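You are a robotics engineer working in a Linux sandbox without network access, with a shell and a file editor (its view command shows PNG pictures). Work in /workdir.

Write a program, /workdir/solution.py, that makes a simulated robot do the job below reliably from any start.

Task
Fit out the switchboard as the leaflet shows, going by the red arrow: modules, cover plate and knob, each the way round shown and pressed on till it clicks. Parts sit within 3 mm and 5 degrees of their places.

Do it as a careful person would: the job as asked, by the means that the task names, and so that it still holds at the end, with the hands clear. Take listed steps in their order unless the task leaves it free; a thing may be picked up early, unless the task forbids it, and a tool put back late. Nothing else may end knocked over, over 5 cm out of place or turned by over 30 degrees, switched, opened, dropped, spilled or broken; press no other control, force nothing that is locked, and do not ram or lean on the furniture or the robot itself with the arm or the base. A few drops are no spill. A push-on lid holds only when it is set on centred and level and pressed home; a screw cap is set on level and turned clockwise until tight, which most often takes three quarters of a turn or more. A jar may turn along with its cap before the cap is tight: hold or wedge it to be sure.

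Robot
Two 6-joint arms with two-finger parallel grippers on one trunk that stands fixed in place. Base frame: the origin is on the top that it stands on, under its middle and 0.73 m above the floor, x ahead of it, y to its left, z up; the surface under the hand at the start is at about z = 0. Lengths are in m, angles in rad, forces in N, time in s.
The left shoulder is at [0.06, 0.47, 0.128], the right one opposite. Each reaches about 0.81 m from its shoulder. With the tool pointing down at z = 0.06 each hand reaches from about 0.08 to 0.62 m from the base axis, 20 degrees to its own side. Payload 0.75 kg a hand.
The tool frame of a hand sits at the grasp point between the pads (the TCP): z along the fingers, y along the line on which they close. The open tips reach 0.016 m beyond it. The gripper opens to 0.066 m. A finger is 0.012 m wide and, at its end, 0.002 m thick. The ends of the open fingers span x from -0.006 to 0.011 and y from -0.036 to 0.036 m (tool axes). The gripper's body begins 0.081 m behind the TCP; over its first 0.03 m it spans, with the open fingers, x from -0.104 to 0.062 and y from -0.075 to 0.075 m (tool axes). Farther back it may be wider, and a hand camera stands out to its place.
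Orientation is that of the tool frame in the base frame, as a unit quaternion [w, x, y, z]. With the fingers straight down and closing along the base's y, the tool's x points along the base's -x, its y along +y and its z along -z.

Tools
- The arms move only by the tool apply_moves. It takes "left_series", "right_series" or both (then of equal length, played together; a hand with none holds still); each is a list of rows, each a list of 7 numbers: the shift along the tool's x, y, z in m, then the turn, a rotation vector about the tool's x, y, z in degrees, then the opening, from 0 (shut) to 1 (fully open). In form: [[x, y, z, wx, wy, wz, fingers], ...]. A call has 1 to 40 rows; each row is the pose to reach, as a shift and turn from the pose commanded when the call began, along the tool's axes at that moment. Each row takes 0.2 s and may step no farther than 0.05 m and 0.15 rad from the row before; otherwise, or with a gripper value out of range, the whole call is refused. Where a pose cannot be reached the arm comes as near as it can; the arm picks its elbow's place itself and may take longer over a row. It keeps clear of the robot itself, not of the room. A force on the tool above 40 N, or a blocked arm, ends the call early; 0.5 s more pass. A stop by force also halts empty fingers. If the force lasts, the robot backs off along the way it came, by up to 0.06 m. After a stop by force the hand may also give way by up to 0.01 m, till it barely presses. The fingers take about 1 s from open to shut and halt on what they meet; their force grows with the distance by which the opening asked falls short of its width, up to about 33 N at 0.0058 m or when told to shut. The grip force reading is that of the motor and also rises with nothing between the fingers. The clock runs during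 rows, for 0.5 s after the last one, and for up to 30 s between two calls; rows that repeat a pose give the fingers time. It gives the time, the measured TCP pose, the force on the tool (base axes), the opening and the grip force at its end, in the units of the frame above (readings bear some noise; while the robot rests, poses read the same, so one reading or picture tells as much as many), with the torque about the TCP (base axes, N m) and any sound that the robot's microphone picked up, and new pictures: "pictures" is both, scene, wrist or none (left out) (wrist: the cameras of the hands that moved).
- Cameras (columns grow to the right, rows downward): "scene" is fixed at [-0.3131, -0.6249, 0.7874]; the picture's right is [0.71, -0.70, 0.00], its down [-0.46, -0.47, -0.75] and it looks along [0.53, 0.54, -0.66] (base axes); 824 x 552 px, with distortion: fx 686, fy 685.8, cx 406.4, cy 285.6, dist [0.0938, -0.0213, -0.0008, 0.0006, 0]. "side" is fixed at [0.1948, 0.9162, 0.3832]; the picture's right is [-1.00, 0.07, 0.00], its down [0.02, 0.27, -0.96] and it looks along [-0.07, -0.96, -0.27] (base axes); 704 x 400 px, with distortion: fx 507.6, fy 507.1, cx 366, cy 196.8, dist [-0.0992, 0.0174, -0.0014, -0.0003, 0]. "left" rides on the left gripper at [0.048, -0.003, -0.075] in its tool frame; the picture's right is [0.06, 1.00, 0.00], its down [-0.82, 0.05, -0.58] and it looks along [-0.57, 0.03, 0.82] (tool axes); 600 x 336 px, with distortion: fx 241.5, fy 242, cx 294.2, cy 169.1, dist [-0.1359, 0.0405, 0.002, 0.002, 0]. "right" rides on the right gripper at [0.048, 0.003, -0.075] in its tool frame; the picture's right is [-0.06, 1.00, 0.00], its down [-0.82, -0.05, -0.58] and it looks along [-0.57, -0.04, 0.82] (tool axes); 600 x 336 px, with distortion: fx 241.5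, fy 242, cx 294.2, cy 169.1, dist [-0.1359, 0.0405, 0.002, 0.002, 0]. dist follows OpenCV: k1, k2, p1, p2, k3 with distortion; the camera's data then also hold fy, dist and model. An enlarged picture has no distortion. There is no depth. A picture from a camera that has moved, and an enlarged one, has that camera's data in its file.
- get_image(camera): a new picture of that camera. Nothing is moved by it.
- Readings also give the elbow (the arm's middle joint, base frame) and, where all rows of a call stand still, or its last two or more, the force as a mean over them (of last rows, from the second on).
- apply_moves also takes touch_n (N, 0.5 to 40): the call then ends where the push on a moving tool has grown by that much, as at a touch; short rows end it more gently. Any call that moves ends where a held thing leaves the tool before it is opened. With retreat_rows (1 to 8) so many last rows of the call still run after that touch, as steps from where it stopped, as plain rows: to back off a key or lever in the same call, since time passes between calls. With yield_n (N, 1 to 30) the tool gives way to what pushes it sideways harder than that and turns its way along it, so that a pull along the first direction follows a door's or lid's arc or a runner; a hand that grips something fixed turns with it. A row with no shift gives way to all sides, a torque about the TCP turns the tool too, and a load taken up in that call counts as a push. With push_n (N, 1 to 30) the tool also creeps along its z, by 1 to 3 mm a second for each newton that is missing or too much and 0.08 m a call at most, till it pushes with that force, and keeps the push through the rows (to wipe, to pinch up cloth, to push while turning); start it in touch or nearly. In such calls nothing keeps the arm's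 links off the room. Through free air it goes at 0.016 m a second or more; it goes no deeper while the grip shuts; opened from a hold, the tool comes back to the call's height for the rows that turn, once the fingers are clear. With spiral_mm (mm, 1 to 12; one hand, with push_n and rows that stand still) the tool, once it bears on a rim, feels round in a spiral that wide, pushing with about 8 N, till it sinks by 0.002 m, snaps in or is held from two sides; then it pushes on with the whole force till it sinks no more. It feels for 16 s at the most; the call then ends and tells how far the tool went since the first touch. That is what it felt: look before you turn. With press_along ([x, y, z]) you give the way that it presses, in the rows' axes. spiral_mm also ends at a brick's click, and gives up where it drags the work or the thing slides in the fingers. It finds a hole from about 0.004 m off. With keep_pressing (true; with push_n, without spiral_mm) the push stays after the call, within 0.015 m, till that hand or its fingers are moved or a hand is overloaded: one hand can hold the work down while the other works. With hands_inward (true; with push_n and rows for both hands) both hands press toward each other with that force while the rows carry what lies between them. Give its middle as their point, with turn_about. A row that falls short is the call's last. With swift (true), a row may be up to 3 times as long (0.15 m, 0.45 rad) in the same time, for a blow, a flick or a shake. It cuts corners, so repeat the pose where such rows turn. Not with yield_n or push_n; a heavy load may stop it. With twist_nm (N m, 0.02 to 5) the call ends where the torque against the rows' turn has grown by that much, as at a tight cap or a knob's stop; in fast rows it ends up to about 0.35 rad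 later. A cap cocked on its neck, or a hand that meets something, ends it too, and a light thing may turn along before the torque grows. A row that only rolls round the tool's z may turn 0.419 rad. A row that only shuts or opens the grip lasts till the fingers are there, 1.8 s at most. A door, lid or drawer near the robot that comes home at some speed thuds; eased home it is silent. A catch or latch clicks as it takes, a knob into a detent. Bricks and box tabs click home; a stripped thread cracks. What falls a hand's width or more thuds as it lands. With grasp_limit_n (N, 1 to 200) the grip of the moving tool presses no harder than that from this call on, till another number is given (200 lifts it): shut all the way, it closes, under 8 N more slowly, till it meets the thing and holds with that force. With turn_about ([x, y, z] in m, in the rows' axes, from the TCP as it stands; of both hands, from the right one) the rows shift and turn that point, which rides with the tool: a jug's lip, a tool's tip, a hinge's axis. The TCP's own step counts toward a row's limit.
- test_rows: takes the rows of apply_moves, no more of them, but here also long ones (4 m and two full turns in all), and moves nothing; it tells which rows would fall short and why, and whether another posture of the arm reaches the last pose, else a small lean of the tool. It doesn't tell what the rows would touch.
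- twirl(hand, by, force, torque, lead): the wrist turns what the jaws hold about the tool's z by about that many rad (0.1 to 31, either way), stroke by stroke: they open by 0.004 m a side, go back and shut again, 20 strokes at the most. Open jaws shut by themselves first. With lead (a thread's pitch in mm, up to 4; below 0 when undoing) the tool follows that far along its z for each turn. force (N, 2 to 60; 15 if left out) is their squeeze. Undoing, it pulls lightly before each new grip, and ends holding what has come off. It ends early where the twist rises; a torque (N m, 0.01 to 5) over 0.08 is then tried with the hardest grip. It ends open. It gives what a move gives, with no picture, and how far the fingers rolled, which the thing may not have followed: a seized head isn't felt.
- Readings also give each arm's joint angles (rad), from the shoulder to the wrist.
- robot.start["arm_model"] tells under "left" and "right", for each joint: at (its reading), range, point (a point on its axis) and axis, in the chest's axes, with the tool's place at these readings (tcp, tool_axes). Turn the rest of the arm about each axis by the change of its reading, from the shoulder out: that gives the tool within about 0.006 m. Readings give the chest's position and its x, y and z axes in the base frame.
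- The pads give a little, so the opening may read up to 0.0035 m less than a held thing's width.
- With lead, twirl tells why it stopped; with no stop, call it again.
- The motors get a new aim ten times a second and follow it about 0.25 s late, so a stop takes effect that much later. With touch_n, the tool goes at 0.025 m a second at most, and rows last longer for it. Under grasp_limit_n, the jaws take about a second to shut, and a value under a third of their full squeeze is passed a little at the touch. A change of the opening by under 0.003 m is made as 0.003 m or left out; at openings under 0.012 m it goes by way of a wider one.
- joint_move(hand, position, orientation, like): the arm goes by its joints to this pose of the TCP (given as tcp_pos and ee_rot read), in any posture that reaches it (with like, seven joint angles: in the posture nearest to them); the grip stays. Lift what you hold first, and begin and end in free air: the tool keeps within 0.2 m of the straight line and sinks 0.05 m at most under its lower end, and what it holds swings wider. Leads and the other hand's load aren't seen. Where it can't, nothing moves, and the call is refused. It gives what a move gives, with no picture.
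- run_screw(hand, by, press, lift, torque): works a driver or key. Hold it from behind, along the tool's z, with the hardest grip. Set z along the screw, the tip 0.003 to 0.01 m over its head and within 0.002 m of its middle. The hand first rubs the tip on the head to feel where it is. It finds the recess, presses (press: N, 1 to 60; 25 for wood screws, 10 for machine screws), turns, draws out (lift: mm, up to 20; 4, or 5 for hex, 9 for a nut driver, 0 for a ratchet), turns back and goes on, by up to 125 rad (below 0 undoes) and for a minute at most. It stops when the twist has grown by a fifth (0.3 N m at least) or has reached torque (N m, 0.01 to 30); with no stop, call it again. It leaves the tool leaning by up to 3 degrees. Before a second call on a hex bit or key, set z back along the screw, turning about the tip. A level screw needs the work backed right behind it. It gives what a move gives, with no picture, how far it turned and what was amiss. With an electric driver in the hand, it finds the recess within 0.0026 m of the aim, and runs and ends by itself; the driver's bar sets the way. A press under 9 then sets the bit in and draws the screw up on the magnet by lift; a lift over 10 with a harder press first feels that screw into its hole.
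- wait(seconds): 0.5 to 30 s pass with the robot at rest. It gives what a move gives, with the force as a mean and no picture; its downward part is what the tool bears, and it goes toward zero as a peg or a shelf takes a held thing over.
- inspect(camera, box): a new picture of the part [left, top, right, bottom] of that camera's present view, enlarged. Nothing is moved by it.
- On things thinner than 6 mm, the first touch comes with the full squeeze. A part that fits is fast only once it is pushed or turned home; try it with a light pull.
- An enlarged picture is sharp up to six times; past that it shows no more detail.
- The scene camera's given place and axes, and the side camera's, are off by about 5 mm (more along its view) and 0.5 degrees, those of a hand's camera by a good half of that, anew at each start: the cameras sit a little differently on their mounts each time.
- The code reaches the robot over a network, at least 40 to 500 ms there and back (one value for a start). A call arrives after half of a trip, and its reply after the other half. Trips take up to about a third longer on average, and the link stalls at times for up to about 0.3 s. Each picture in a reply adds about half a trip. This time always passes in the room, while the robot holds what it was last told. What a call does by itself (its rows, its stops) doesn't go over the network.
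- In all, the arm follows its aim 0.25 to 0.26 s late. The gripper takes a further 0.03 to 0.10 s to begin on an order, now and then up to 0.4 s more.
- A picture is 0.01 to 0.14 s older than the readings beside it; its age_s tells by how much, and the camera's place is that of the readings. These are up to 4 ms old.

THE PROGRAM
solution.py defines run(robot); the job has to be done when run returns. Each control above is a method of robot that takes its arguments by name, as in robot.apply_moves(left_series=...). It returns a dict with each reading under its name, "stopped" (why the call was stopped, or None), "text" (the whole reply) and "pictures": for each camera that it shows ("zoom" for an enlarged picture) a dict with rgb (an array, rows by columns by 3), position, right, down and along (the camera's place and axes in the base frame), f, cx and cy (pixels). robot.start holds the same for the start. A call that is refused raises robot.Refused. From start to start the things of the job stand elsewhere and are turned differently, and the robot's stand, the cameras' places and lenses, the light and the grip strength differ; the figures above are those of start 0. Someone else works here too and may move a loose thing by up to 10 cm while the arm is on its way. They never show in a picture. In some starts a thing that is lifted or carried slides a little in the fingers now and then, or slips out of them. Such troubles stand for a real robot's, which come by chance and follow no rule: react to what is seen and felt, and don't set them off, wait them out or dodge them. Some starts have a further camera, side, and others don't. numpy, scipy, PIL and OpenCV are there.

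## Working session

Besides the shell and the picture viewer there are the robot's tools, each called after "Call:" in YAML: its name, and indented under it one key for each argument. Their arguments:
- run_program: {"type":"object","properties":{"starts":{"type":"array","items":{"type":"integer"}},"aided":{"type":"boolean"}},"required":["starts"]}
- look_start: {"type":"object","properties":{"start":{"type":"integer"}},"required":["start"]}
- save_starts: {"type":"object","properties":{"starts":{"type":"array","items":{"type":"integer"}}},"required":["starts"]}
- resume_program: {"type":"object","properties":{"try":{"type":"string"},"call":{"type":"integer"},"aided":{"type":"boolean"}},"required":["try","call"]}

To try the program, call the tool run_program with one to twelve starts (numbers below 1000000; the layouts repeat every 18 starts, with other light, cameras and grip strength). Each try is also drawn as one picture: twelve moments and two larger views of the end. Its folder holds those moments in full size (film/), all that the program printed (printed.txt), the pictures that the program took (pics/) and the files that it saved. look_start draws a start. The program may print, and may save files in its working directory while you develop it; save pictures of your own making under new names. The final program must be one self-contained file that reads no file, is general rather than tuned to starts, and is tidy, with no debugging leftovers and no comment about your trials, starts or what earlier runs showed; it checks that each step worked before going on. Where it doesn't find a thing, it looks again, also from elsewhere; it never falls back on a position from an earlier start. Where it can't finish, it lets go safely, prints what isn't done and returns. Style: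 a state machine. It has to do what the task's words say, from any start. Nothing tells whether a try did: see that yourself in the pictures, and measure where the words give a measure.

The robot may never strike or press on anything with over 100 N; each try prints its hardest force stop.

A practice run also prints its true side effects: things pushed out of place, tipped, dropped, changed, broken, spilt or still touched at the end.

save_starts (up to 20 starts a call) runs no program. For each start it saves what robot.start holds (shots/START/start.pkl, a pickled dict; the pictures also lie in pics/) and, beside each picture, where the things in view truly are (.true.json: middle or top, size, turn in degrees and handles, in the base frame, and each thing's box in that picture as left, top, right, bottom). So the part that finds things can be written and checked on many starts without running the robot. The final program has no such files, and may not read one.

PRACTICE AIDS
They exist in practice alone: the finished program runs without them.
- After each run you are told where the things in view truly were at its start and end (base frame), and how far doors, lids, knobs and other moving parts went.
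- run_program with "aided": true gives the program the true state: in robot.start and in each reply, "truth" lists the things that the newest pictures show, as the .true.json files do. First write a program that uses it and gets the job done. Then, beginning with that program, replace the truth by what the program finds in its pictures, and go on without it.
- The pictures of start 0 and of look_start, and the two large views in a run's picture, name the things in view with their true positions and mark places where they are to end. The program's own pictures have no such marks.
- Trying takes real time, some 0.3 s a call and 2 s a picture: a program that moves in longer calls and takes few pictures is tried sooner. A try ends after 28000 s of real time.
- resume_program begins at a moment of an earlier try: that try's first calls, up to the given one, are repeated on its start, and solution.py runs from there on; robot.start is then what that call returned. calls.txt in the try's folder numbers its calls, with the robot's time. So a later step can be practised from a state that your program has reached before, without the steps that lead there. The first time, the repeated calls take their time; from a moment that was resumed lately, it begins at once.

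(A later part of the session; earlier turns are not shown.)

```bash
cd /workdir; cat src/f_search.py; cat dev/trace.py; cat dev/ed.py
```

```text
# ------------------------------------------------------------------ search

SETTLE = (3, 2, 1.5, 1, 0.7, 0.5)
LEAFLET_SLOPE = 61 * DEG
LOOKALIKES = dict(switch=2, regulator=4, socket=4, charger=4, knob=18, base=2)


def attitudes(kind, how):
    """The ways that a part may rest: "upright", "fallen" on something flat, or "anyhow"."""
    if how == "upright":
        tilts = [(0, 0)]
    elif kind == "plate":
        tilts = [(0, 0)] + [(angle, way) for angle in ((10,) if how == "fallen" else (10, 20, 30, 40))
                            for way in range(0, 180, 45)]
    elif kind == "knob":
        tilts = [(angle, 90) for angle in range(0, 91, 90 if how == "fallen" else 15)]
    elif how == "fallen":
        tilts = [(0, 0), (83, 90), (100, 90), (115, 90), (76, 0), (90, 0), (180, 0)]
    else:
        tilts = [(angle, way) for angle in (0, 20, 40, 60, 82, 100, 120, 140, 160, 180)
                 for way in np.linspace(0, 180, max(1, 2 * round(4 * np.sin(angle * DEG))), endpoint=False)]
    return [spin(rot(EZ * way * DEG) @ EX, angle * DEG) for angle, way in tilts]


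def resting(shape, T, place):
    """The pose of a shape that is turned like T and rests on a place."""
    return moved(T, place - move(T, shape.middle) * [1, 1, 0] - EZ * move(T, shape.point)[:, 2].min())


def jammed(shape, seat):
    """The poses in which a module may stick askew in its slot."""
    turns = [(EX, 0), *itertools.product((EX, EY), (25, -25, 50, -50, 75, -75))]
    return [seat @ shift(*(np.cross(EZ, axis) * aside - 3 * EZ) * MM) @ spin(axis, angle * DEG) @ shift(*-shape.middle)
            for (axis, angle), aside in itertools.product(turns, (0, 8, -8, 16, -16))]


def upright(T):
    return tilt(T) < 25 * DEG


def plausible(pictures, kind, fit, others):
    """Whether a fit shows that kind of part, and that way round."""
    if fit.quality < 0.55 or fit.seen < (0.3 if len(pictures) > 1 and fit.quality > 0.7 else 0.55):
        return False
    if kind in ("plate", "base"):
        return fit.quality > 0.62
    if not upright(fit.pose) or len(pictures) > 1 or kind == "drum":
        return fit.quality > 0.6 and np.mean([shading(picture, kind, fit.pose, others) for picture in pictures]) > 0.75
    if kind != "blank":
        return (fit.share("mark") or 0) > 0.55
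    colours = pictures[0].colours(move(fit.pose, np.mgrid[-7:8:2, -18:19:2, 0:1].reshape(3, -1).T * MM))
    levels, tint = colours.mean(axis=1) + 10, colours.mean(axis=0) + 10
    return levels.min() > 0.68 * levels.max() and tint.min() > 0.7 * tint.max()


def shading(picture, kind, T, others):
    """The share of a part's faces that look as they should: without colour, the body dark and the head light."""
    shape, eye = SHAPES[kind], move(inv(T), picture.eye)
    grid = np.mgrid[-2:3, -2:3, -2:3].reshape(3, -1).T * 0.35
    colours = []
    for low, high in shape.boxes[:2]:
        shares = np.concatenate([np.where(axis, np.sign(eye - low), grid)[grid @ axis == 0] for axis in np.eye(3)
                                 if abs(unit(eye - (low + high) / 2) @ axis) > 0.25])
        points = (low + high) / 2 + shares * (high - low) / 2
        points = move(T, points[~hidden(eye, points, [] if kind == "drum" else shape.boxes)])
        colours.append(picture.colours(points[picture.clear(points, others)]) + 10)
    both = np.concatenate(colours)
    if len(both) < 8:
        return 0.75
    good, levels = both.min(axis=1) > 0.6 * both.max(axis=1), both.mean(axis=1)
    if kind in ("charger", "drum"):
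        good &= levels < 130
    elif min(map(len, colours)) > 4:
        head, body = (np.median(shades.mean(axis=1)) for shades in colours)
        good &= np.r_[levels[:len(colours[0])] > 1.3 * body, levels[len(colours[0]):] < head / 1.3]
    return float(good.mean())


def way_round(pictures, T, before):
    """A drum's pose with its top at the marked face. Where neither face shows, it lies the same way as before."""
    flip = shift(z=-16 * MM) @ spin(EX, np.pi)
    picture = max(pictures, key=lambda picture: abs(unit(picture.eye - T[:3, 3]) @ T[:3, 2]))
    near = T if (picture.eye - T[:3, 3]) @ T[:3, 2] > 0 else T @ flip
    if unit(picture.eye - near[:3, 3]) @ near[:3, 2] < 0.25:
        return T if T[:3, 2] @ before[:3, 2] > 0 else T @ flip
    disc = [rot(EZ * angle * DEG) @ EX * radius * MM for angle in range(0, 360, 10) for radius in (4, 6, 8)]
    levels = picture.colours(move(near, disc)).mean(axis=1) + 10
    return near if np.percentile(levels, 97) > 1.5 * np.median(levels) else near @ flip


def ranged(plans, eye, shape, T):
    """The score and pose of a shape at that distance along an eye's ray at which it suits all plans best."""
    shifts = np.outer(np.arange(-30, 31, 2) * MM, (T[:3, 3] - eye) / (T[2, 3] - eye[2]))
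    scores = np.mean([plan.scores(shape, T, shifts) for plan in plans], axis=0)
    return scores.max(), moved(T, shifts[scores.argmax()])


def search(pictures, shape, place, half, rests, count=3, taken=(), others=(), guesses=()):
    """Fits of such parts that rest within half of a place and not at the taken points, best first.

    With several pictures the parts may also lie higher or lower than the place. The guesses are tried as well.
    """
    kind, step = shape.kind, 1.5 * MM if shape.reach < 0.05 else 3 * MM
    yaws = np.linspace(0, 2 * np.pi, 4 * max(8, int(0.5 * min(shape.reach, 0.11) / step)), endpoint=False)
    plane = shift(place[0], place[1], resting(shape, np.eye(4), place)[2, 3])
    plans = [Plan(picture, plane, half + 1.6 * shape.reach + 0.03 * (len(pictures) > 1), step) for picture in pictures]
    finds = []
    for rest, plan in itertools.product(rests, plans):
        poses = [resting(shape, spin(EZ, yaw) @ rest, place) for yaw in yaws]
        for score, T in plan.sweep(shape, poses, half, count, taken):
            finds.append(ranged(plans, plan.eye, shape, T) if len(plans) > 1 else (score, T))
    finds.sort(key=lambda find: -find[0])
    loose = len(rests) > 1 or kind == "plate"
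    hold = stiffness(8, 15) if loose else stiffness((8, 8, 4), 2)
    fits = [Fit(pictures, shape, T, hold, (step / MM * 3,) * 2 * loose + SETTLE, others, 200)
            for _, T in finds[:count + len(rests) // 2]]
    guessed = [Fit(pictures, shape, T, hold, (7, 5, 4) + SETTLE, others, 150) for T in guesses]
    fits += sorted(guessed, key=lambda fit: -fit.merit)[:count]
    turns = [spin(EZ, turn) for turn in np.linspace(0, 2 * np.pi, LOOKALIKES.get(kind, 1), endpoint=False)]
    fits = [best_fit(Fit(pictures, shape, fit.pose @ turn, hold, SETTLE[2:], others, 200) for turn in turns)
            for fit in fits if fit.quality > 0.4]
    return sorted((fit for fit in fits if plausible(pictures, kind, fit, others)), key=lambda fit: -fit.quality)


def find_again(picture, shape, T, half, others=()):
    """The best fit of a shape that lies within half of its pose T, across the line of sight."""
    hold = stiffness(6, 3)
    best = best_fit(Fit([picture], shape, T @ shift(slide * MM), hold, SETTLE, others) for slide in shape.slides)
    if best.quality > 0.8 or not half:
        return best
    middle, axes = move(T, shape.middle), picture.pose[:3, :3]
    facing = pose(rot(np.cross(axes[:, 2], unit(middle - picture.eye))) @ axes, middle)
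    step = 1.2 * MM if shape.reach < 0.05 else 2.5 * MM
    plan = Plan(picture, facing, half + 1.6 * shape.reach, step)
    poses = [T @ spin(EZ, k * 2 * step / shape.reach) for k in range(-3, 4)]
    return best_fit([best] + [Fit([picture], shape, found, hold, SETTLE, others)
                              for _, found in plan.sweep(shape, poses, half, 3)])


def find_along_rows(picture, shape, fit, others):
    """The best fit of the base near another one. Its slots repeat, so that a fit may be out by a pitch or two."""
    for _ in range(2):
        fit = best_fit([fit] + [Fit([picture], shape, fit.pose @ shift(k * PITCH * MM / 2), stiffness(15, 5),
                                    (8, 6, 4) + SETTLE, others) for k in range(-4, 5)])
    return fit


def find_leaflet(picture, base):
    """The leaflet's pose; it stands behind the board and leans back. None if it is not seen."""
    shape = SHAPES["leaflet"]
    feet = [base @ shift(0, y, -DECK_HEIGHT * MM) @ spin(EX, LEAFLET_SLOPE) for y in np.arange(0.12, 0.3, 0.02)]
    plan = Plan(picture, feet[len(feet) // 2], 0.55, 4 * MM)
    fits = [Fit([picture], shape, T, stiffness((20, 20, 3), (1, 1, 3)), (10, 7, 5, 4, 3))
            for foot in feet for _, T in plan.sweep(shape, [foot], 0.08, 1)]
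    fits = [fit for fit in fits if fit.quality > 0.6]
    return best_fit(fits).pose if fits else None

import time, traceback, os
T0=time.time()
def mm(v): return np.round(np.asarray(v)/MM,1)
def ls(v,n=1): return str(np.round(np.asarray(v,float),n).tolist()).replace(', ',' ')
def wrapm(cls,name,after=None,before=None):
    f=getattr(cls,name)
    @functools.wraps(f)
    def g(self,*a,**k):
        b=before(self,*a,**k) if before else None
        r=f(self,*a,**k)
        if after: after(self,r,b,*a,**k)
        return r
    setattr(cls,name,g)
CALLS=[0]; LAST={}; DROP=[None]
class Counting:
    def __init__(s,r): s.r=r; s.start=r.start; s.Refused=r.Refused
    def __getattr__(s,n):
        def f(**k):
            CALLS[0]+=1; out=getattr(s.r,n)(**k)
            if n!='test_rows':
                e=[l for l in extra(out) if not l.startswith('stops so') and (n=='apply_moves' or l.startswith('heard'))]
                if e: log('   !',str(e)[:150])
            if out.get('truth'): LAST['truth']=out['truth']
            return out
        return f
LOGF=open('trace.txt','w')
def log(*a): print(*a,file=LOGF,flush=True)
def desc(T): return '%s y%d t%d'%(ls(T[:3,3]/MM),round(heading(T[:3,0])/DEG),round(tilt(T)/DEG))
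_fa=find_again
def find_again(picture,shape,T,half,others=()):
    f=_fa(picture,shape,T,half,others); name=shape.kind
    draw(picture,[(shape,f.pose,others)],name)
    g=gap(T,f.pose); log('   see',COUNT[0],name,'q%.2f v%.2f'%(f.quality,f.seen),ls(g[:3]/MM),ls(g[3:]/DEG)); return f
_s=search
def search(pictures,shape,place,half,rests,count=3,taken=(),others=(),guesses=()):
    kind=shape.kind; t=time.time(); r=_s(pictures,shape,place,half,rests,count,taken,others,guesses)
    if r or half<0.05 or len(pictures)>1:
        for picture in pictures if r or len(pictures)==1 else (): draw(picture,[(shape,f.pose,others) for f in r[:3 if len(rests)==1 else 1]],'search_'+kind)
        log('   search',COUNT[0],kind,ls(place/MM,0),'p%d n%d %.0fs'%(len(pictures),len(rests),time.time()-t),' | '.join('%.2f %s'%(f.quality,desc(f.pose)) for f in r[:4 if len(rests)==1 else 2]))
    return r
def after_views(j,pictures,b):
    ps=[copy.copy(p) for p in pictures]
    for p in ps: p.smooth=None; p.blind=p.blind.astype(np.uint8)
    truth(j.robot.robot.r,j)
    pickle.dump((ps,j.step.kind,j.base,j.assembly,j.floor,j.loose,LAST.get('all')),open('lost%04d.pkl'%CALLS[0],'wb'))
wrapm(Job,'base_views',after_views)
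def rel(job):
    st=job.step; seat=job.move.goal; P=inv(seat)@job.arm.pose@job.move.held@shift(z=job.part.shape.low[2])
    return '%s %s F%s'%(ls(mm(P[:3,3]-(0,0,st.entry+job.part.shape.low[2]))),ls(rotvec(P[:3,:3])/DEG),ls(job.arm.force,0))
JOB=[]
def after_desc(a,r,b,T,learn=0):
    j=JOB[0]
    log('   descend',learn,rel(j) if j.holds() else ls(gap(T,a.pose)[:3]/MM))
wrapm(Arm,'descend',after_desc)
wrapm(Arm,'sink',lambda a,r,b,T: log('   sink',rel(JOB[0])))
wrapm(Arm,'push',lambda a,r,b,T,F: log('   push',F,ls(mm(gap(T,a.pose)[:3])),ls(a.force,0)))
wrapm(Arm,'grip',lambda a,r,b,w: log('   grip',mm(w),mm(a.width)))
wrapm(Arm,'settle',lambda a,r,b,T,*x: log('   settle',ls(gap(T,a.pose)[:3]/MM),ls(a.force,0)))
wrapm(Arm,'clears_robot',lambda a,r,b,*x: r or log('   blocked by robot'))
wrapm(Job,'at_seat',lambda j,r,b: log('   off',None if r is None else ls(gap(j.base@j.step.seat,r)/([MM]*3+[DEG]*3))))
wrapm(Planner,'plan',lambda p,r,b,part,*x: log('   plan %s %.1fs'%(p.arm.side,time.time()-b),r and '%s w%d/%d z%s x%s'%('seat' if r.seats else 'bench '+desc(r.goal),r.width/MM,r.opening/MM,ls((part.pose@inv(r.held))[:3,2],2),ls((part.pose@inv(r.held))[:3,0]))),lambda *a: time.time())
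RNG=np.random.default_rng(); _drive=Arm.drive
def drive(a,order,speed=0.2,rest=1):
    j=JOB[0]
    if DROP[0] is not None and j.holds() and a is j.arm and j.move and j.part in j.loose:
        length=norm(gap(a.forward(a.order)[0],a.forward(order)[0])[:3])/speed+0.5
        if DROP[0]<length:
            _drive(a,a.order+(order-a.order)*DROP[0]/length,speed,0); DROP[0]=None
            log('   DROP',j.part.kind,desc(inv(j.base)@a.pose@j.move.held))
            a.opening=j.move.width+0.012
            try: _drive(a,a.order+(order-a.order)*0.05,speed,1)
            except Trouble: pass
            a.opening=0; _drive(a,a.order); raise Trouble('test drop')
        DROP[0]-=length
    _drive(a,order,speed,rest)
Arm.drive=drive
def truth(robot,job):
    r=robot.get_image(camera='scene'); CALLS[0]+=1
    LAST['all']=r.get('truth')
    log('   truth',*['%s y%d t%d'%(ls(np.array(t['centre'])/MM,0),t['yaw'],t['tilt']) for t in r.get('truth',[]) if job.steps and job.step.kind in t['name'].replace('regulator knob','knob') and 'board' not in t['name']])
def run(robot):
    import sys,types
    m=types.ModuleType(Job.__module__); m.__dict__.update(globals()); sys.modules[Job.__module__]=m
    job = Job(Counting(robot)); JOB.append(job)
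    state = job.get_ready; armed=set(); notes=[]
    only=ONLY[RNG.integers(len(ONLY))] if ONLY and isinstance(ONLY[0],tuple) else ONLY
    if RESUME:
        saved=pickle.load(open(RESUME,'rb')); name=saved.pop('state'); heard=saved.pop('heard'); vars(job).update(saved); job.robot=Listener(Counting(robot)); job.robot.heard=heard
        for a in job.arms: a.robot=job.robot
        state=getattr(job,name); job.plan_search()
    globals()['print']=lambda *a,**k: __import__('builtins').print(*a,**{'file':LOGF,**k})
    while state:
        name=state.__name__
        if only and name=='choose': job.steps=[s for i,s in enumerate(job.steps) if i in only]; only=None
        if name not in('choose','survey','resume'): log('%s %s call %d t %.0f'%(name,job.steps[0].kind if job.steps else '',CALLS[0],time.time()-T0))
        if name in ('approach','insert','press','recover') and time.time()-T0<LIMIT:
            d=dict(vars(job)); d.pop('robot'); d['agenda']=[]; d['state']=name; d['heard']=job.robot.heard
            keep=[(a.robot,a.lens.smooth) for a in job.arms]; sm=job.scene.smooth; job.scene.smooth=None
            for a in job.arms: a.robot=None; a.lens.smooth=None; a.reply={}
            pickle.dump(d,open('job%04d.pkl'%CALLS[0],'wb')); job.scene.smooth=sm
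            for a,r in zip(job.arms,keep): a.robot,a.lens.smooth=r
        if name=='insert' and job.step not in armed:
            armed.add(job.step); DROP[0]=RNG.uniform(*DROP_AT) if RNG.random()<DROPS.get(job.step.kind,DROPS.get('*',0)) else None
        if name=='press': DROP[0]=None
        if time.time()-T0>LIMIT: notes.append('TIME'); break
        try:
            state = state()
        except (Trouble, robot.Refused) as trouble:
            log('TROUBLE',trouble,[ '%s:%d'%(f.name,f.lineno) for f in traceback.extract_tb(trouble.__traceback__) if f.name not in('g','drive')][1:])
            job.trouble, state = trouble, job.recover
            notes.append('%s:%s'%(job.step.kind if job.steps else '','slip' if 'left the tool' in str(trouble) else str(trouble)[:34])); truth(robot,job)
    __import__('builtins').print('real %.0f s'%(time.time()-T0),'left',len(job.steps),dict(job.robot.heard),notes)
def sub(f,a,b,n=1):
    f=f if '/' in f else __import__('glob').glob('/workdir/src/%s_*.py'%f)[0]
    s=open(f).read(); assert s.count(a)>=1,(f,a); assert n==0 or s.count(a)==1,('many',f,a); open(f,'w').write(s.replace(a,b))
def between(f,a,b,new):
    f=f if '/' in f else __import__('glob').glob('/workdir/src/%s_*.py'%f)[0]
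    s=open(f).read(); i=s.index(a); j=s.index(b,i) if b else len(s); open(f,'w').write(s[:i]+new+s[j:])
```

```bash
cd /workdir; sed -n 305,355p src/h_job.py; cat src/g_plan.py
```

```text
        """Brings the open hand over a seat and learns its error there."""
        seat = self.base @ step.seat
        if not self.arm.within_reach(self.hand_on(seat), np.pi, 0):
            self.use(self.arms_near(seat[:3, 3])[0])
        self.arm.opening = FULL_WIDTH
        self.travel(self.hand_on(seat) @ shift(back, 0, -35 * MM - back / 2), 0.1)
        self.arm.drive(self.arm.order)
        self.fix([] if step in self.fitted else [(SHAPES[step.kind], seat)])

    def at_seat(self):
        """The pose of the next part if it is seen at its seat, else None."""
        step, seat = self.step, self.base @ self.step.seat
        self.hover(step, 0.07 * (step.kind == "plate"))
        shape, picture = SHAPES[step.kind], self.arm.look(frame_of(Part(step.kind, seat), 10))
        fit = best_fit(Fit([picture], shape, moved(seat, z * MM * EZ), stiffness((1.5, 1.5, 4), (2, 2, 5)), SETTLE,
                           [(self.assembly, self.base)]) for z in (0, 4, 9))
        mark = fit.share("mark")
        return fit.pose if fit.quality > 0.6 and (mark is None or mark > 0.5) else None

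    # --- states

    def get_ready(self):
        for self.arm in self.arms:
            self.arm.opening = FULL_WIDTH
            self.park()
            for height in (0.01, -0.06, 0.1):
                self.arm.lift(height)
                if self.arm.find_mount():
                    break
            else:
                raise Trouble("a hand's camera does not show its fingers")
        return self.find_base

    def find_base(self):
        """Finds the base with each camera, and the leaflet behind it."""
        self.base = None
        views = [(self.far_view, spot, 0.125) for spot in FAR_PATCHES] + [
            (self.near_view, (x, way * y), 0.09) for x, y in sorted(INNER_PATCHES, key=norm) for way in (1, -1)]
        for view, spot, half in views:
            place = np.r_[spot, self.floor]
            picture = view(place, half + 0.105)
            fits = picture and search([picture], self.assembly, place, half, attitudes("base", "upright"))
            if fits:
                self.base = level(fits[0].pose)
                break
        else:
            raise BaseLost("the base is not to be seen")
        self.park()
        far = find_again(self.scene_view(around(self.base, (135, 115, 0))), self.assembly, self.base, 40 * MM)
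        if far.quality > 0.6:
            self.base = level(far.pose)


# ---------------------------------------------------------------- planning

@dataclass(eq=False)
class Part:
    """A loose part.

    It is plain if it is a knob whose mark has not been located, and perched if it has fallen on the base or
    against it. tries counts the goes at taking it since it was last held, refusals those with no way to take it.
    """
    kind: str
    pose: np.ndarray
    plain: bool = False
    perched: bool = False
    tries: int = 0
    refusals: int = 0

    @property
    def shape(self):
        return SHAPES["drum" if self.plain else self.kind]

    @property
    def middle(self):
        return move(self.pose, self.shape.middle)

    @property
    def ground(self):
        return move(self.pose, self.shape.point)[:, 2].min()


@dataclass
class Move:
    """How to take a part (held is its pose in the hand) and where to bring it: to its seat or to the bench."""
    held: np.ndarray
    width: float
    opening: float
    goal: np.ndarray
    seats: bool


def box(T, low, high):
    """An obstacle; its corners are in mm."""
    return inv(T), np.multiply(low, MM), np.multiply(high, MM)


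def part_box(part):
    return box(part.pose, part.shape.low / MM, part.shape.high / MM)


SPARE = 0.08
BENCH = ((0.3, -0.03), (0.24, 0), (0.36, 0.04), (0.28, 0.09))
SLACKS = ((0, 5, 10), (0, 12), (0, 10))
FOOT = (((-170, -130, 0), (170, 130, 50)), ((-100, -100, 0), (100, 100, 150)))
MAST = [*(box(spin(EZ, angle * DEG), (-45, -19, 0), (45, 19, 42)) for angle in range(0, 180, 45)),
        box(np.eye(4), (-32, -32, 0), (32, 32, 85)),
        box(shift(z=0.07) @ spin(EY, -11 * DEG), (-20, -20, 0), (20, 20, 600))]


@functools.lru_cache(64)
def hand_points(opening):
    """Points all over the fingers and the gripper."""
    half, points = opening / 2 / MM, []
    for height in (0, 5, 10, 16, 22, 30, 40, 50, 60, 72, 85):
        back, front, inner, outer = (np.interp(height, (0, 22, 50, 60), ends) for ends in (
            (-5, -13, -24, -35), (5, 10, 16, 28), (0, 2, 5, 6), (3, 12, 25, 42)))
        points += [(x, side * (half + y), -height)
                   for x in np.linspace(back, front, 3) for y in (inner, outer) for side in (-1, 1)]
    for height, back, front, side in ((97, -107, 59, 75), (127, -107, 59, 75), (165, -60, 50, 50), (220, -45, 45, 45)):
        points += [(x, y, -height) for x in np.linspace(back, front, 9) for y in np.linspace(-side, side, 8)]
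    points += [(x, y, -80) for x in (30, 62) for y in (-20, 0, 20)]
    return np.array(points) * MM


def distances(points, obstacles):
    """How far each point is from the nearest obstacle."""
    nearest = np.full(len(points), np.inf)
    for back, low, high in obstacles:
        local = move(back, points)
        outside = local - np.minimum(np.maximum(local, low), high)
        nearest = np.minimum(nearest, np.sqrt(dots(outside, outside)))
    return nearest


def room(hand, opening, obstacles, ground):
    """How clear the hand stays, in shares of what it may be off; that grows away from the fingertips."""
    points = hand_points(round(opening, 3))
    world = move(hand, points)
    distance = np.minimum(distances(world, obstacles), world[:, 2] - ground - 8 * MM * (points[:, 2] < -25 * MM))
    return float((distance / (3 * MM + 0.06 * np.sqrt(dots(points, points)))).min())


def pinches(kind):
    """The axis, middle and width (mm) of each way to pinch a part, and whether it can be seated so."""
    if kind == "plate":
        return [(EY, (x, 0, z), 26.8, z == -5 and abs(x) < 20) for x in (0, 14, -14, 28, -28) for z in (-5, -3)]
    if kind == "knob":
        return [(rot(EZ * angle * DEG) @ EY, (0, 0, -8), 26.8, True) for angle in range(0, 180, 30)] + [
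            (EZ, (0, 0, -8), 16, False)]
    width, _, height = (SHAPES[kind].high - SHAPES[kind].low) / MM
    return [(EY, (0, 0, -HEAD / 2), LENGTH, True), (EX, (0, 0, -HEAD / 2), width, False),
            (EY, (0, 0, -HEAD - 0.7 * BODY), 35.9, False), (EX, (0, 0, -HEAD - 0.7 * BODY), width - 4, False),
            (EZ, (12 * (kind == "regulator"), 0, -15), height - SHAFT * (kind == "regulator"), False)]


def grip_depths(part):
    """How far (mm) the fingertips may go past the middle of a pinch. At a knob they stay above the tray's rim."""
    if part.kind == "plate":
        return (0,)
    if part.kind == "knob":
        return (-2,) if abs(part.pose[2, 2]) > 0.9 else (3, 0)
    return (4.5, 0) if upright(part.pose) else (1.5, -3)


def grips(part):
    """The hand's pose, the width, the fitness for seating and a cost of each grip on a part."""
    depths = grip_depths(part)
    head = (inv(part.pose), *part.shape.boxes[0])
    for (axis, middle, width, seats), side in itertools.product(pinches(part.kind), (1, -1)):
        closing = side * part.pose[:3, :3] @ axis
        if abs(closing[2]) > 0.72:
            continue
        down = unit(closing * closing[2] - EZ)
        frame = pose(np.column_stack([np.cross(closing, down), closing, down]),
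                     move(part.pose, np.multiply(middle, MM)))
        for depth, lean in itertools.product(depths, (0, 10, -10, 20, -20, 30, -30, 37, -37, 44, -44, 50, -50)):
            hand = frame @ spin(EY, lean * DEG) @ shift(z=depth * MM)
            if middle[2] < -HEAD - BODY / 2 and room(hand, width * MM, [head], -1) < 0.6:
                continue
            straight = hand[:3, 2] @ part.pose[:3, 2] < -np.cos(23 * DEG)
            yield (hand, width * MM, seats and straight and depth == depths[0] and not part.plain,
                   abs(lean) / 25 + 3 * abs(closing[2]) + abs(middle[0]) / 5 + 2 * (depth != depths[0]) + (not seats))


def rests(kind, grip, moves):
    """The attitudes in which a gripped part may be laid down, if it then takes so many moves to stand it upright."""
    if moves != 1:
        return [spin(EX, moves * np.pi / 2)]
    if kind == "knob":
        return [spin(grip.held[int(abs(grip.held[1, 2]) < 0.5), :3], angle * DEG) for angle in (90, -90)]
    return [spin(axis, way * angle * DEG) for axis, angle in ((EY, 83), (EX, 76)) for way in (1, -1)]


class Planner:
    """Finds the best way to seat a part or, failing that, to lay it on the bench so that it can be seated later.

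    The bench is the free table in front of the arm.
    """

    def __init__(self, arm, seats, obstacles, table):
        self.arm, self.seats, self.obstacles, self.table = arm, seats, obstacles, table
        self.foot = [box(shift(*arm.pivots[0, :2]), low, high) for low, high in FOOT]
        self.onward = {}

    def options(self, part, least):
        """The grips that the arm can make with room to spare, best first, as moves without a goal."""
        options = []
        for hand, width, seating, cost in grips(part):
            joints = self.arm.posture(hand, SPARE)
            for play in (14, 8) if joints is not None and room(hand, width, [], self.table) > least else ():
                opening = min(width + play * MM, FULL_WIDTH)
                clear = room(hand, opening, self.obstacles, self.table)
                if clear > least:
                    options.append((cost + abs(joints[5]) / 4 - 5 * min(clear, 1.5) + 3 * (play < 14),
                                    Move(inv(hand) @ part.pose, width, opening, None, seating)))
                    if clear > 1:
                        break
        return [option for _, option in sorted(options, key=lambda option: option[0])]

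    def places(self, part):
        """The places on the bench at which there is room for a part."""
        shoulder = self.arm.pivots[0]
        places = np.array([(shoulder[0] + x, shoulder[1] + np.sign(shoulder[1]) * y, self.table) for x, y in BENCH])
        clear = distances(places, self.obstacles)
        return places[clear >= min(clear.max(), part.shape.reach + 20 * MM)]

    def bench(self, part, grip, rest, slack, later):
        """A pose on the bench, slack degrees short of a rest, that is so many later moves from upright; or None."""
        turned = plumbed(rest @ inv(grip.held), slack * DEG) @ grip.held
        if room(resting(part.shape, turned, np.zeros(3)) @ inv(grip.held), grip.opening, [], 0) < 0.9:
            return None
        for place, yaw in itertools.product(self.places(part), range(0, 360, 30)):
            goal, settled = (resting(part.shape, spin(EZ, yaw * DEG) @ T, place) for T in (turned, rest))
            hand = goal @ inv(grip.held)
            joints = self.arm.posture(hand, SPARE)
            if joints is None or abs(joints[5]) > 2.4:
                continue
            clear = min(room(hand, grip.opening, self.obstacles, self.table),
                        room(hand @ shift(z=-0.04), grip.opening, self.foot, self.table))
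            if clear > 0.9 and (not later or self.leads_on(Part(part.kind, settled), later)):
                return goal
        return None

    def leads_on(self, part, moves):
        """Whether a part on the bench can be stood upright in so many moves."""
        key = part.pose.round(3).tobytes()
        if key not in self.onward:
            self.onward[key] = self.set_aside(part, self.options(part, 0.9), moves=moves) is not None
        return self.onward[key]

    def set_aside(self, part, grips, allowed=lambda grip: True, moves=3):
        """A move to the bench: upright if that can be, else on the part's side or end, else upside down."""
        for later in range(1 if part.kind == "plate" else moves):
            for slack, grip in itertools.product(SLACKS[later] + (25,) * (part.kind == "knob"), grips):
                for rest in rests(part.kind, grip, later):
                    goal = self.bench(part, grip, rest, slack, later)
                    if goal is not None and allowed(grip):
                        return Move(grip.held, grip.width, grip.opening, goal, False)
        return None

    def lay_down(self, part, grip):
        """A move to the bench with the hand upright, in whatever way the part then comes to lie."""
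        goal = resting(part.shape, pose(DOWN) @ grip.held, self.places(part)[0])
        return Move(grip.held, grip.width, grip.opening, goal, False)

    def plan(self, part, allowed=lambda grip: True):
        grips = self.options(part, 0.3)
        seats = sorted(self.seats, key=lambda seat: norm(gap(part.pose, seat)[3:]))
        for limits, grip, seat in itertools.product(((2.0, 0.03), (2.0, 0.01), (2.85, 0.01)), grips, seats):
            if grip.seats and self.arm.within_reach(seat @ inv(grip.held), *limits) and allowed(grip):
                return Move(grip.held, grip.width, grip.opening, seat, True)
        return self.set_aside(part, grips, allowed)
```

```bash
cd /workdir; cat src/c_vision.py; cat src/d_parts.py
```

```text
# ------------------------------------------------------------------ vision

DARK = 25.0
PIXEL_NOISE = 1.5


def lookup(image, uv):
    """The image's values at any array of pixel positions."""
    flat = np.asarray(uv, np.float32).reshape(-1, 2)
    count = len(flat)
    flat = np.vstack([flat, np.zeros((-count % 1024 or 1024, 2), np.float32)]).reshape(-1, 1024, 2)
    values = cv2.remap(image, flat, None, cv2.INTER_LINEAR, borderMode=cv2.BORDER_REPLICATE)
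    return values.reshape(-1, *image.shape[2:])[:count].reshape(*uv.shape[:-1], *image.shape[2:])


class Picture:
    """A picture with its lens and its camera's pose."""

    def __init__(self, data):
        self.rgb = np.asarray(data["rgb"])
        self.size = np.array(self.rgb.shape[1::-1])
        self.focal = np.array([data["f"], data.get("fy", data["f"])], float)
        self.centre = np.array([data["cx"], data["cy"]], float)
        self.distortion = np.array(data.get("dist", np.zeros(5)), float)
        axes = np.column_stack([data["right"], data["down"], data["along"]])
        self.pose = pose(Rotation.from_matrix(axes).as_matrix(), data["position"])
        self.smooth = cv2.GaussianBlur(self.rgb.astype(np.float32), (0, 0), 0.8)
        self.blind = np.zeros(self.rgb.shape[:2], np.float32)

    @property
    def eye(self):
        return self.pose[:3, 3]

    def project(self, points):
        points = (points - self.eye) @ self.pose[:3, :3]
        flat = points[..., :2] / np.maximum(points[..., 2:], 1e-3)
        if self.distortion.any():
            k1, k2, p1, p2, k3 = self.distortion
            x, y = flat[..., 0], flat[..., 1]
            r2 = np.minimum(x * x + y * y, 3.5)
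            radial = 1 + r2 * (k1 + r2 * (k2 + r2 * k3))
            flat = np.stack([x * radial + 2 * p1 * x * y + p2 * (r2 + 2 * x * x),
                             y * radial + 2 * p2 * x * y + p1 * (r2 + 2 * y * y)], axis=-1)
        return flat * self.focal + self.centre

    def scale(self, points):
        """Pixels to a millimetre at these points."""
        return MM * self.focal[0] / max(np.median((points - self.eye) @ self.pose[:3, 2]), 0.02)

    def shows(self, uv, border=3):
        inside = ((uv >= border) & (uv < self.size - 1 - border)).all(axis=-1)
        return inside & (lookup(self.blind, uv) < 0.5)

    def clear(self, points, others):
        """Which points are in the picture and not behind the other things, given as shapes with their poses."""
        clear = self.shows(self.project(points))
        for other, T in others:
            back = inv(T)
            clear &= ~hidden(move(back, self.eye), move(back, points), other.boxes, 1.2 * MM)
        return clear

    def without(self, shape, T):
        """A copy that is blind to the edges of a known thing, so that they are not taken for another's."""
        edges, picture = Edges(self, shape, T), copy.copy(self)
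        ends = [self.project(move(T, edges.local + k * shape.spacing * MM * edges.along)) for k in (-0.6, 0.6)]
        picture.blind = cv2.polylines(self.blind.copy(), np.stack(ends, axis=1).round().astype(np.int32), False, 1.0,
                                      2 + int(2 * self.scale(T[:3, 3])))
        return picture

    def colours(self, points):
        return lookup(self.smooth, self.project(points))


class Edges:
    """The edge points of a shape that a picture shows when the shape has the pose T."""

    def __init__(self, picture, shape, T, others=(), limit=None):
        eye = move(inv(T), picture.eye)
        seen, point, across = shape.outline(eye)
        index = np.flatnonzero(seen)
        index = index[~hidden(eye, point[index], shape.boxes)]
        facing = len(index)
        index = index[picture.clear(move(T, point[index]), others)]
        self.share = len(index) / max(facing, 1)
        if limit and len(index) > limit:
            index = index[np.linspace(0, len(index) - 1, limit).astype(int)]
        self.local, self.across, self.along = point[index], across[index], shape.along[index]
        self.tags, self.sign, self.weight = shape.tags[index], shape.sign[index], shape.weight[index]
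        self.picture = picture

    def __len__(self):
        return len(self.local)

    def image(self, T):
        """Their pixels and outward normals."""
        uv, ahead, outside = (self.picture.project(move(T, self.local + step))
                              for step in (0, self.along * 1e-4, self.across * 1e-4))
        normal = unit(ahead - uv)[:, ::-1] * [1, -1]
        return uv, normal * np.sign(dots(normal, outside - uv))[:, None]

    def measure(self, T, reach):
        """For each point: how far its edge moves with the pose, how far off the picture's edge lies, how strong
        that is, and how many pixels the reach (mm) of the search is."""
        uv, normal = self.image(T)
        points = move(T, self.local)
        reach = max(2.0, reach * self.picture.scale(points))
        steps = np.arange(-np.ceil(reach) - 4, np.ceil(reach) + 4.01, 0.5)
        line = uv[:, None] + steps[:, None] * normal[:, None]
        aside = normal[:, None, ::-1] * [1, -1]
        profile = sum(lookup(self.picture.smooth, line + k * aside) for k in (-1.5, 0, 1.5)) / 3
        change = gaussian_filter1d(profile, 1.4, axis=1, order=1) * 7
        change /= gaussian_filter1d(profile, 8, axis=1).mean(axis=2, keepdims=True) + DARK
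        response = np.where(self.sign[:, None] == 0, np.sqrt((change ** 2).mean(axis=2)),
                            change.mean(axis=2) * self.sign[:, None])
        peak = np.zeros(response.shape, bool)
        peak[:, 1:-1] = (response[:, 1:-1] >= response[:, :-2]) & (response[:, 1:-1] > response[:, 2:])
        peak &= (np.abs(steps) <= reach) & (response > 0)
        merit = np.where(peak, np.sqrt(np.abs(response)) * np.exp(-0.5 * (steps / (0.7 * reach)) ** 2), 0)
        rows, best = np.arange(len(uv)), np.clip(merit.argmax(axis=1), 1, len(steps) - 2)
        before, at, after = (response[rows, best + k] for k in (-1, 0, 1))
        offset = steps[best] + 0.5 * np.clip(0.5 * (after - before) / np.maximum(2 * at - before - after, 1e-6), -1, 1)
        found = merit.max(axis=1) > 0
        linear = np.stack([dots(self.picture.project(points + 1e-5 * axis) - uv, normal) / 1e-5
                           for axis in np.eye(3)], axis=1)
        return (np.c_[linear, np.cross(points - T[:3, 3], linear)], np.where(found, offset, 0),
                np.where(found, at, 0), np.full(len(uv), reach))


def stiffness(shifts, turns):
    """How firmly a pose is held: the inverse variances for these spreads (mm, degrees) along the axes."""
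    return np.diag(np.r_[np.multiply(shifts, MM) * np.ones(3), np.multiply(turns, DEG) * np.ones(3)] ** -2.0)


class Fit:
    """A shape's pose, refined until its edges lie on those of one or more pictures.

    quality is the share of its edge points that found an edge, seen the share of them in view, and weight how
    much these count in all.
    """

    def __init__(self, pictures, shape, T, hold, reaches, others=(), limit=400):
        self.pose, self.quality, self.seen, self.weight = T, 0.0, 0.0, 0.0
        self.tags, self.hits = np.array([]), np.array([])
        for reach in reaches:
            views = [Edges(picture, shape, self.pose, others, limit) for picture in pictures]
            views = [edges for edges in views if len(edges) >= 8]
            if not views:
                return
            rows, offsets, strengths, width = map(np.concatenate, zip(*(e.measure(self.pose, reach) for e in views)))
            weights = np.concatenate([edges.weight for edges in views])
            trust = np.clip((strengths - 0.03) / 0.15, 0, 1)
            left = offsets
            for scale in (0.6, 0.4, 0.3, 0.25, 0.25):
                weighed = rows.T * (weights * trust / (1 + (left / (scale * width)) ** 2) ** 2) / PIXEL_NOISE ** 2
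                step = np.linalg.solve(weighed @ rows + hold, weighed @ offsets + hold @ gap(self.pose, T))
                left = offsets - rows @ step
            self.pose = nudge(self.pose, step)
        self.tags = np.concatenate([edges.tags for edges in views])
        self.hits = trust * np.exp(-(left / (0.6 * width)) ** 2)
        self.quality, self.weight = np.average(self.hits, weights=weights, returned=True)
        self.seen = max(edges.share for edges in views)

    @property
    def merit(self):
        """How much speaks for this pose: a few good edges count for less than many."""
        return (self.quality - 0.4) * self.weight if self.quality > 0.4 else self.quality - 0.4

    def beats(self, other, margin):
        return self.merit > other.merit + margin * other.weight * (other.quality > 0.4)

    def share(self, tag):
        """The quality of the edges with this tag; None if hardly any of them are in view."""
        chosen = self.tags == tag
        return float(self.hits[chosen].mean()) if chosen.sum() >= 6 else None


def best_fit(fits):
    return max(fits, key=lambda fit: fit.merit)


class Plan:
    """A picture redrawn on a plane, with how strong an edge of each direction is at each place."""

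    WAYS = 16

    def __init__(self, picture, plane, half, step):
        self.plane, self.eye, self.step, self.middle = plane, picture.eye, step, int(half / step)
        size = 2 * self.middle + 1
        axis = (np.arange(2 * size) - size + 0.5) * step / 2
        uv = picture.project(move(plane, np.stack([*np.meshgrid(axis, axis), np.zeros((2 * size,) * 2)], axis=-1)))
        self.visible = cv2.erode(picture.shows(uv).astype(np.uint8), np.ones((5, 5), np.uint8))[::2, ::2] > 0
        level = cv2.GaussianBlur(np.log(lookup(picture.smooth, uv) + DARK), (0, 0), 1.0)
        level = cv2.resize(level, (size, size), interpolation=cv2.INTER_AREA)
        right, down = (cv2.Sobel(level, cv2.CV_32F, *way, scale=0.25) for way in ((1, 0), (0, 1)))
        signed, unsigned = [], []
        for angle in np.arange(self.WAYS) * 2 * np.pi / self.WAYS:
            cos, sin = float(np.cos(angle)), float(np.sin(angle))
            change, askew = right * cos + down * sin, np.sqrt(((down * cos - right * sin) ** 2).mean(axis=-1))
            signed.append(self.spread(change.mean(axis=-1) - askew))
            unsigned.append(self.spread(np.sqrt((change ** 2).mean(axis=-1)) - askew))
        self.maps = np.array([unsigned, signed, np.roll(signed, self.WAYS // 2, axis=0)])

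    def spread(self, response):
        response = np.tanh(np.maximum(response, 0) / 0.15)
        response = 0.5 * response + 0.5 * cv2.dilate(response, np.ones((3, 3), np.uint8))
        return np.where(self.visible, response, np.float32(0.25))

    def project(self, points):
        eye, rays = move(inv(self.plane), self.eye), (points - self.eye) @ self.plane[:3, :3]
        return (eye - rays * eye[2] / rays[..., 2:])[..., :2] / self.step + self.middle

    def clear(self, points, others):
        return np.ones(len(points), bool)

    def probes(self, shape, T):
        """The sign, direction, place and weight of some edge points of a shape."""
        edges = Edges(self, shape, T, limit=90)
        uv, normal = edges.image(T)
        ways = np.round(np.arctan2(normal[:, 1], normal[:, 0]) * self.WAYS / (2 * np.pi)).astype(int) % self.WAYS
        return edges.sign.astype(int), ways, np.round(uv).astype(int), edges.weight / edges.weight.sum()

    def scores(self, shape, T, shifts):
        """How well a shape matches at each of these shifts from a pose."""
        signs, ways, uv, weights = self.probes(shape, T)
        steps = np.round(self.project(T[:3, 3] + shifts) - self.project(T[:3, 3])).astype(int)
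        u, v = np.clip(uv + steps[:, None], 0, 2 * self.middle).transpose(2, 0, 1)
        return self.maps[signs, ways, v, u] @ weights

    def sweep(self, shape, poses, half, count, taken=()):
        """Slides the shape over the plane in each of the poses. Returns the best scores with their poses."""
        span = int(half / self.step)
        size, room = 2 * span + 1, self.middle - span
        best, chosen = np.zeros((size, size), np.float32), np.zeros((size, size), int)
        for number, T in enumerate(poses):
            signs, ways, uv, weights = self.probes(shape, T)
            score = np.zeros_like(best)
            for sign, way, (u, v), weight in zip(signs, ways, np.clip(uv - span, 0, 2 * room), weights):
                score = cv2.scaleAdd(self.maps[sign, way, v:v + size, u:u + size], weight, score)
            chosen[score > best] = number
            best = np.maximum(best, score)
        for point in taken:
            u, v = self.project(point) - room
            cv2.circle(best, (int(u), int(v)), int(15 * MM / self.step), 0, -1)
        finds = []
        while len(finds) < count and best.max() > 0.3:
            v, u = np.unravel_index(best.argmax(), best.shape)
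            offset = self.plane[:3, :2] @ [u - span, v - span] * self.step
            finds.append((float(best[v, u]), moved(poses[chosen[v, u]], offset)))
            cv2.circle(best, (int(u), int(v)), 5, 0, -1)
        return finds


# ------------------------------------------------------------------- parts

PITCH, ROW, HEAD, BODY, LENGTH = 22.6, 37.0, 12.0, 18.0, 45.0
ROWS = ((ROW, (("switch", 1), ("switch", 1), ("switch", 1), ("switch", 1), ("regulator", 2))),
        (-ROW, (("indicator", 1), ("socket", 2), ("charger", 2), ("blank", 1))))
DECK_HEIGHT = 55.5
SHAFT = 11.0


def slots():
    """Kind, middle and width in pitches of each slot, in the leaflet's order."""
    for y, row in ROWS:
        x = -3 * PITCH
        for kind, width in row:
            yield kind, x + width * PITCH / 2, y, width
            x += width * PITCH


def base_shape():
    """The origin is the middle of the deck."""
    shape = Shape("base", 4.0)
    shape.rectangle(0, 0, 160.3, 140.3, 0, +1, 1.0, "rim")
    shape.block(166.1, 146.1, -33.7, 0, 0.8, -1, 0.7, "box")
    shape.block(249.6, 209.4, -DECK_HEIGHT, -33.7, 2.3, 0, 0.5, "board")
    for _, x, y, width in slots():
        shape.rectangle(x, y, width * PITCH - 3.25, 37.4, 0, +1, 1.0, "slot")
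    arrow = ((-4.8, -25), (4.8, -25), (4.8, 0), (13.3, 0), (0, 25.2), (-13.3, 0), (-4.8, 0))
    shape.polygon([(x - 108, y, -33.6) for x, y in arrow], 0, 1.0, "arrow")
    for x in (-60, 60):
        shape.circle(x, 0, 3.4, 0.5, -1, 0.3, "screw")
    return shape.close()


def module_shape(kind):
    """The origin is the middle of the head's top face."""
    shape = Shape(kind, 2.0)
    width = PITCH * (2 if kind in ("regulator", "socket", "charger") else 1)
    shape.block(width - 0.62, LENGTH, -HEAD, 0, 1.0, 0 if kind in ("charger", "blank") else -1, 1.0, "head")
    shape.block(width - 4.65, 35.85, -HEAD - BODY, -HEAD, 0.3, 0, 0.7, "body", skip_top=True)
    neck = [np.array([i * (width - 4.65) / 2, j * 17.9, -HEAD]) for i, j in CORNERS]
    for start, end in zip(neck, np.roll(neck, -1, 0)):
        shape.line(start, end, EZ, unit(np.cross(end - start, EZ)), +1, 0.2 if kind == "charger" else 1.0, "neck")
    if kind == "switch":
        def on_rocker(x, y, lift=0.0):
            return x, y, 2.35 - 0.069 * y + lift
        shape.solid((-9.3, -19.7, 0), (9.3, 0, 2.3))
        shape.solid((-9.3, 0, 0), (9.3, 19.7, 1.0))
        shape.polygon([on_rocker(9.35 * i, 19.8 * j) for i, j in CORNERS], -1, 0.2, "rocker")
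        shape.polygon([on_rocker(5.92 * i, 14.08 + 2.95 * j, 0.2) for i, j in CORNERS], +1, 1.5, "mark")
    elif kind == "indicator":
        shape.block(14.8, 27.8, 0, 3.1, 1.4, 0, 1.0, "mark")
    elif kind == "socket":
        for x, y, radius in ((0, 12.55, 4.62), (-8.9, -9, 3.78), (8.9, -9, 3.78)):
            shape.circle(x, y, radius, 0.35, +1, 1.5, "mark")
    elif kind == "charger":
        for y in (-9, 9):
            shape.rectangle(0, y, 17.2, 8.2, 0.6, -1, 1.5, "mark")
    elif kind == "blank":
        top = [np.array([i * (width / 2 - 0.6), j * (LENGTH / 2 - 0.3), -0.3]) for i, j in CORNERS]
        for start, end in zip(top, np.roll(top, -1, 0)):
            shape.line(start, end, EZ, unit(np.cross(end - start, EZ)), 0, 0.4, "crease")
    elif kind == "regulator":
        for i, j in itertools.product((-1, 1), repeat=2):
            shape.circle(16.05 * i, 9.4 * j, 1.38, 0.1, +1, 0.7, "dot")
        shape.polygon([(0, 15, 0.1), (3.4, 21.35, 0.1), (-3.4, 21.35, 0.1)], +1, 2.0, "mark")
        shape.solid((-3, -3, 0), (3, 3, SHAFT))
    return shape.close()


def plate_shape():
    """The origin is the middle of the top face. From close by, only its far end tells how far along it lies."""
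    shape = Shape("plate", 3.0)
    shape.slides = (0, 4, -4, 8, -8, 12, -12, 16, -16)
    half_x, half_y = 68.5, 23.6
    frames = ((0, 92, 82, 1), (ROW, half_x, half_y, -1), (-ROW, half_x, half_y, -1))
    for (y, width, length, outward), (z, face) in itertools.product(frames, ((0, EZ), (-10, -EZ))):
        corners = [np.array([i * width, y + j * length, z]) for i, j in CORNERS]
        for start, end in zip(corners, np.roll(corners, -1, 0)):
            out = outward * unit(np.cross(end - start, EZ))
            shape.line(start, end, out, face, 0, 1 + abs(out[0]), "edge", out, 0.6)
            if outward < 0 and z == 0 and out[0]:
                shape.line(start, end, EZ, out, 0, 0.7, "crease")
    for low, high in ((-82, -ROW - half_y), (half_y - ROW, ROW - half_y), (ROW + half_y, 82)):
        shape.solid((-91.7, low + 0.3, -9.7), (91.7, high - 0.3, -0.3))
    for low, high in ((-92, -half_x), (half_x, 92)):
        shape.solid((low + 0.3, -81.7, -9.7), (high - 0.3, 81.7, -0.3))
    return shape.close()


def knob_shape(kind):
    """The origin is the middle of the top face. A drum is a knob without its mark, for when it has fallen."""
    shape = Shape(kind, 1.5)
    for angle in np.arange(56) * 2 * np.pi / 56:
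        out, before, after = (rot(EZ * (angle + k * np.pi / 56)) @ EX for k in (0, -1, 1))
        for z, face in ((0, EZ), (-16, -EZ)):
            shape.add(13.4 * out + z * EZ, np.cross(EZ, out), out, face, +1, 1.0, "rim", out, 0.8)
        if kind == "drum":
            shape.line(13.4 * out, 13.4 * out - 16 * EZ, out, before, +1, 1.0, "side", after, inset=2)
    if kind == "knob":
        shape.rectangle(0, 7.26, 2.7, 10.8, 0.65, -1, 2.0, "mark")
    for x, y in ((12.3, 5), (9.4, 9.4), (5, 12.3)):
        shape.solid((-x, -y, -15.7), (x, y, -0.3))
    return shape.close()


def leaflet_shape():
    """The origin is the middle of its foot."""
    shape = Shape("leaflet", 8.0)
    shape.polygon([(-210, 0, 0), (210, 0, 0), (210, 303, 0), (-210, 303, 0)], 0)
    return shape.close()


def finger_shape(width):
    """The origin is midway between the fingers' ends, the axes are the tool's."""
    shape = Shape("fingers", 1.5)
    half = width / 2 / MM
    for k in (-1, 1):
        near, far = (4.93, k * (half - 0.07), 0), (-4.93, k * (half - 0.07), 0)
        shape.line(near, far, EZ, (1, 0, -1), +1)
        shape.line(far, (-17.64, k * (half + 3.48), -35), (-1, -k, 0), (1, 0, -1), +1)
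        shape.line((4.93, k * (half + 1.89), 0), (9.34, k * (half + 11.51), -22), (1, k, 1), (1, 0, -1), +1)
    return shape.close()


def hide_fingers(picture, hand, width):
    """Marks the fingers of a hand as blind in a picture from its camera."""
    half = width / 2 / MM
    outlines = ([(-5, 0, 0), (5, 0, 0), (5, 2, 0), (15, 24, -50), (-30, 60, -70), (-30, 7, -70)],
                [(26, 5, -60), (26, 60, -60), (-30, 120, -70), (-30, 7, -70)])
    for k, outline in itertools.product((-1, 1), outlines):
        corners = (np.array(outline, float) + half * EY) * [MM, k * MM, MM]
        points = np.concatenate([np.linspace(a, b, 8) for a, b in zip(corners, np.roll(corners, -1, 0))])
        cv2.fillPoly(picture.blind, [np.round(picture.project(move(hand, points))).astype(np.int32)], 1.0)
    size = 2 * int(2 + picture.focal[0] * 0.006) + 1
    picture.blind = cv2.dilate(picture.blind, np.ones((size, size), np.uint8))


SHAPES = {kind: module_shape(kind) for kind, *_ in slots()}
SHAPES.update(plate=plate_shape(), knob=knob_shape("knob"), drum=knob_shape("drum"), leaflet=leaflet_shape())
```

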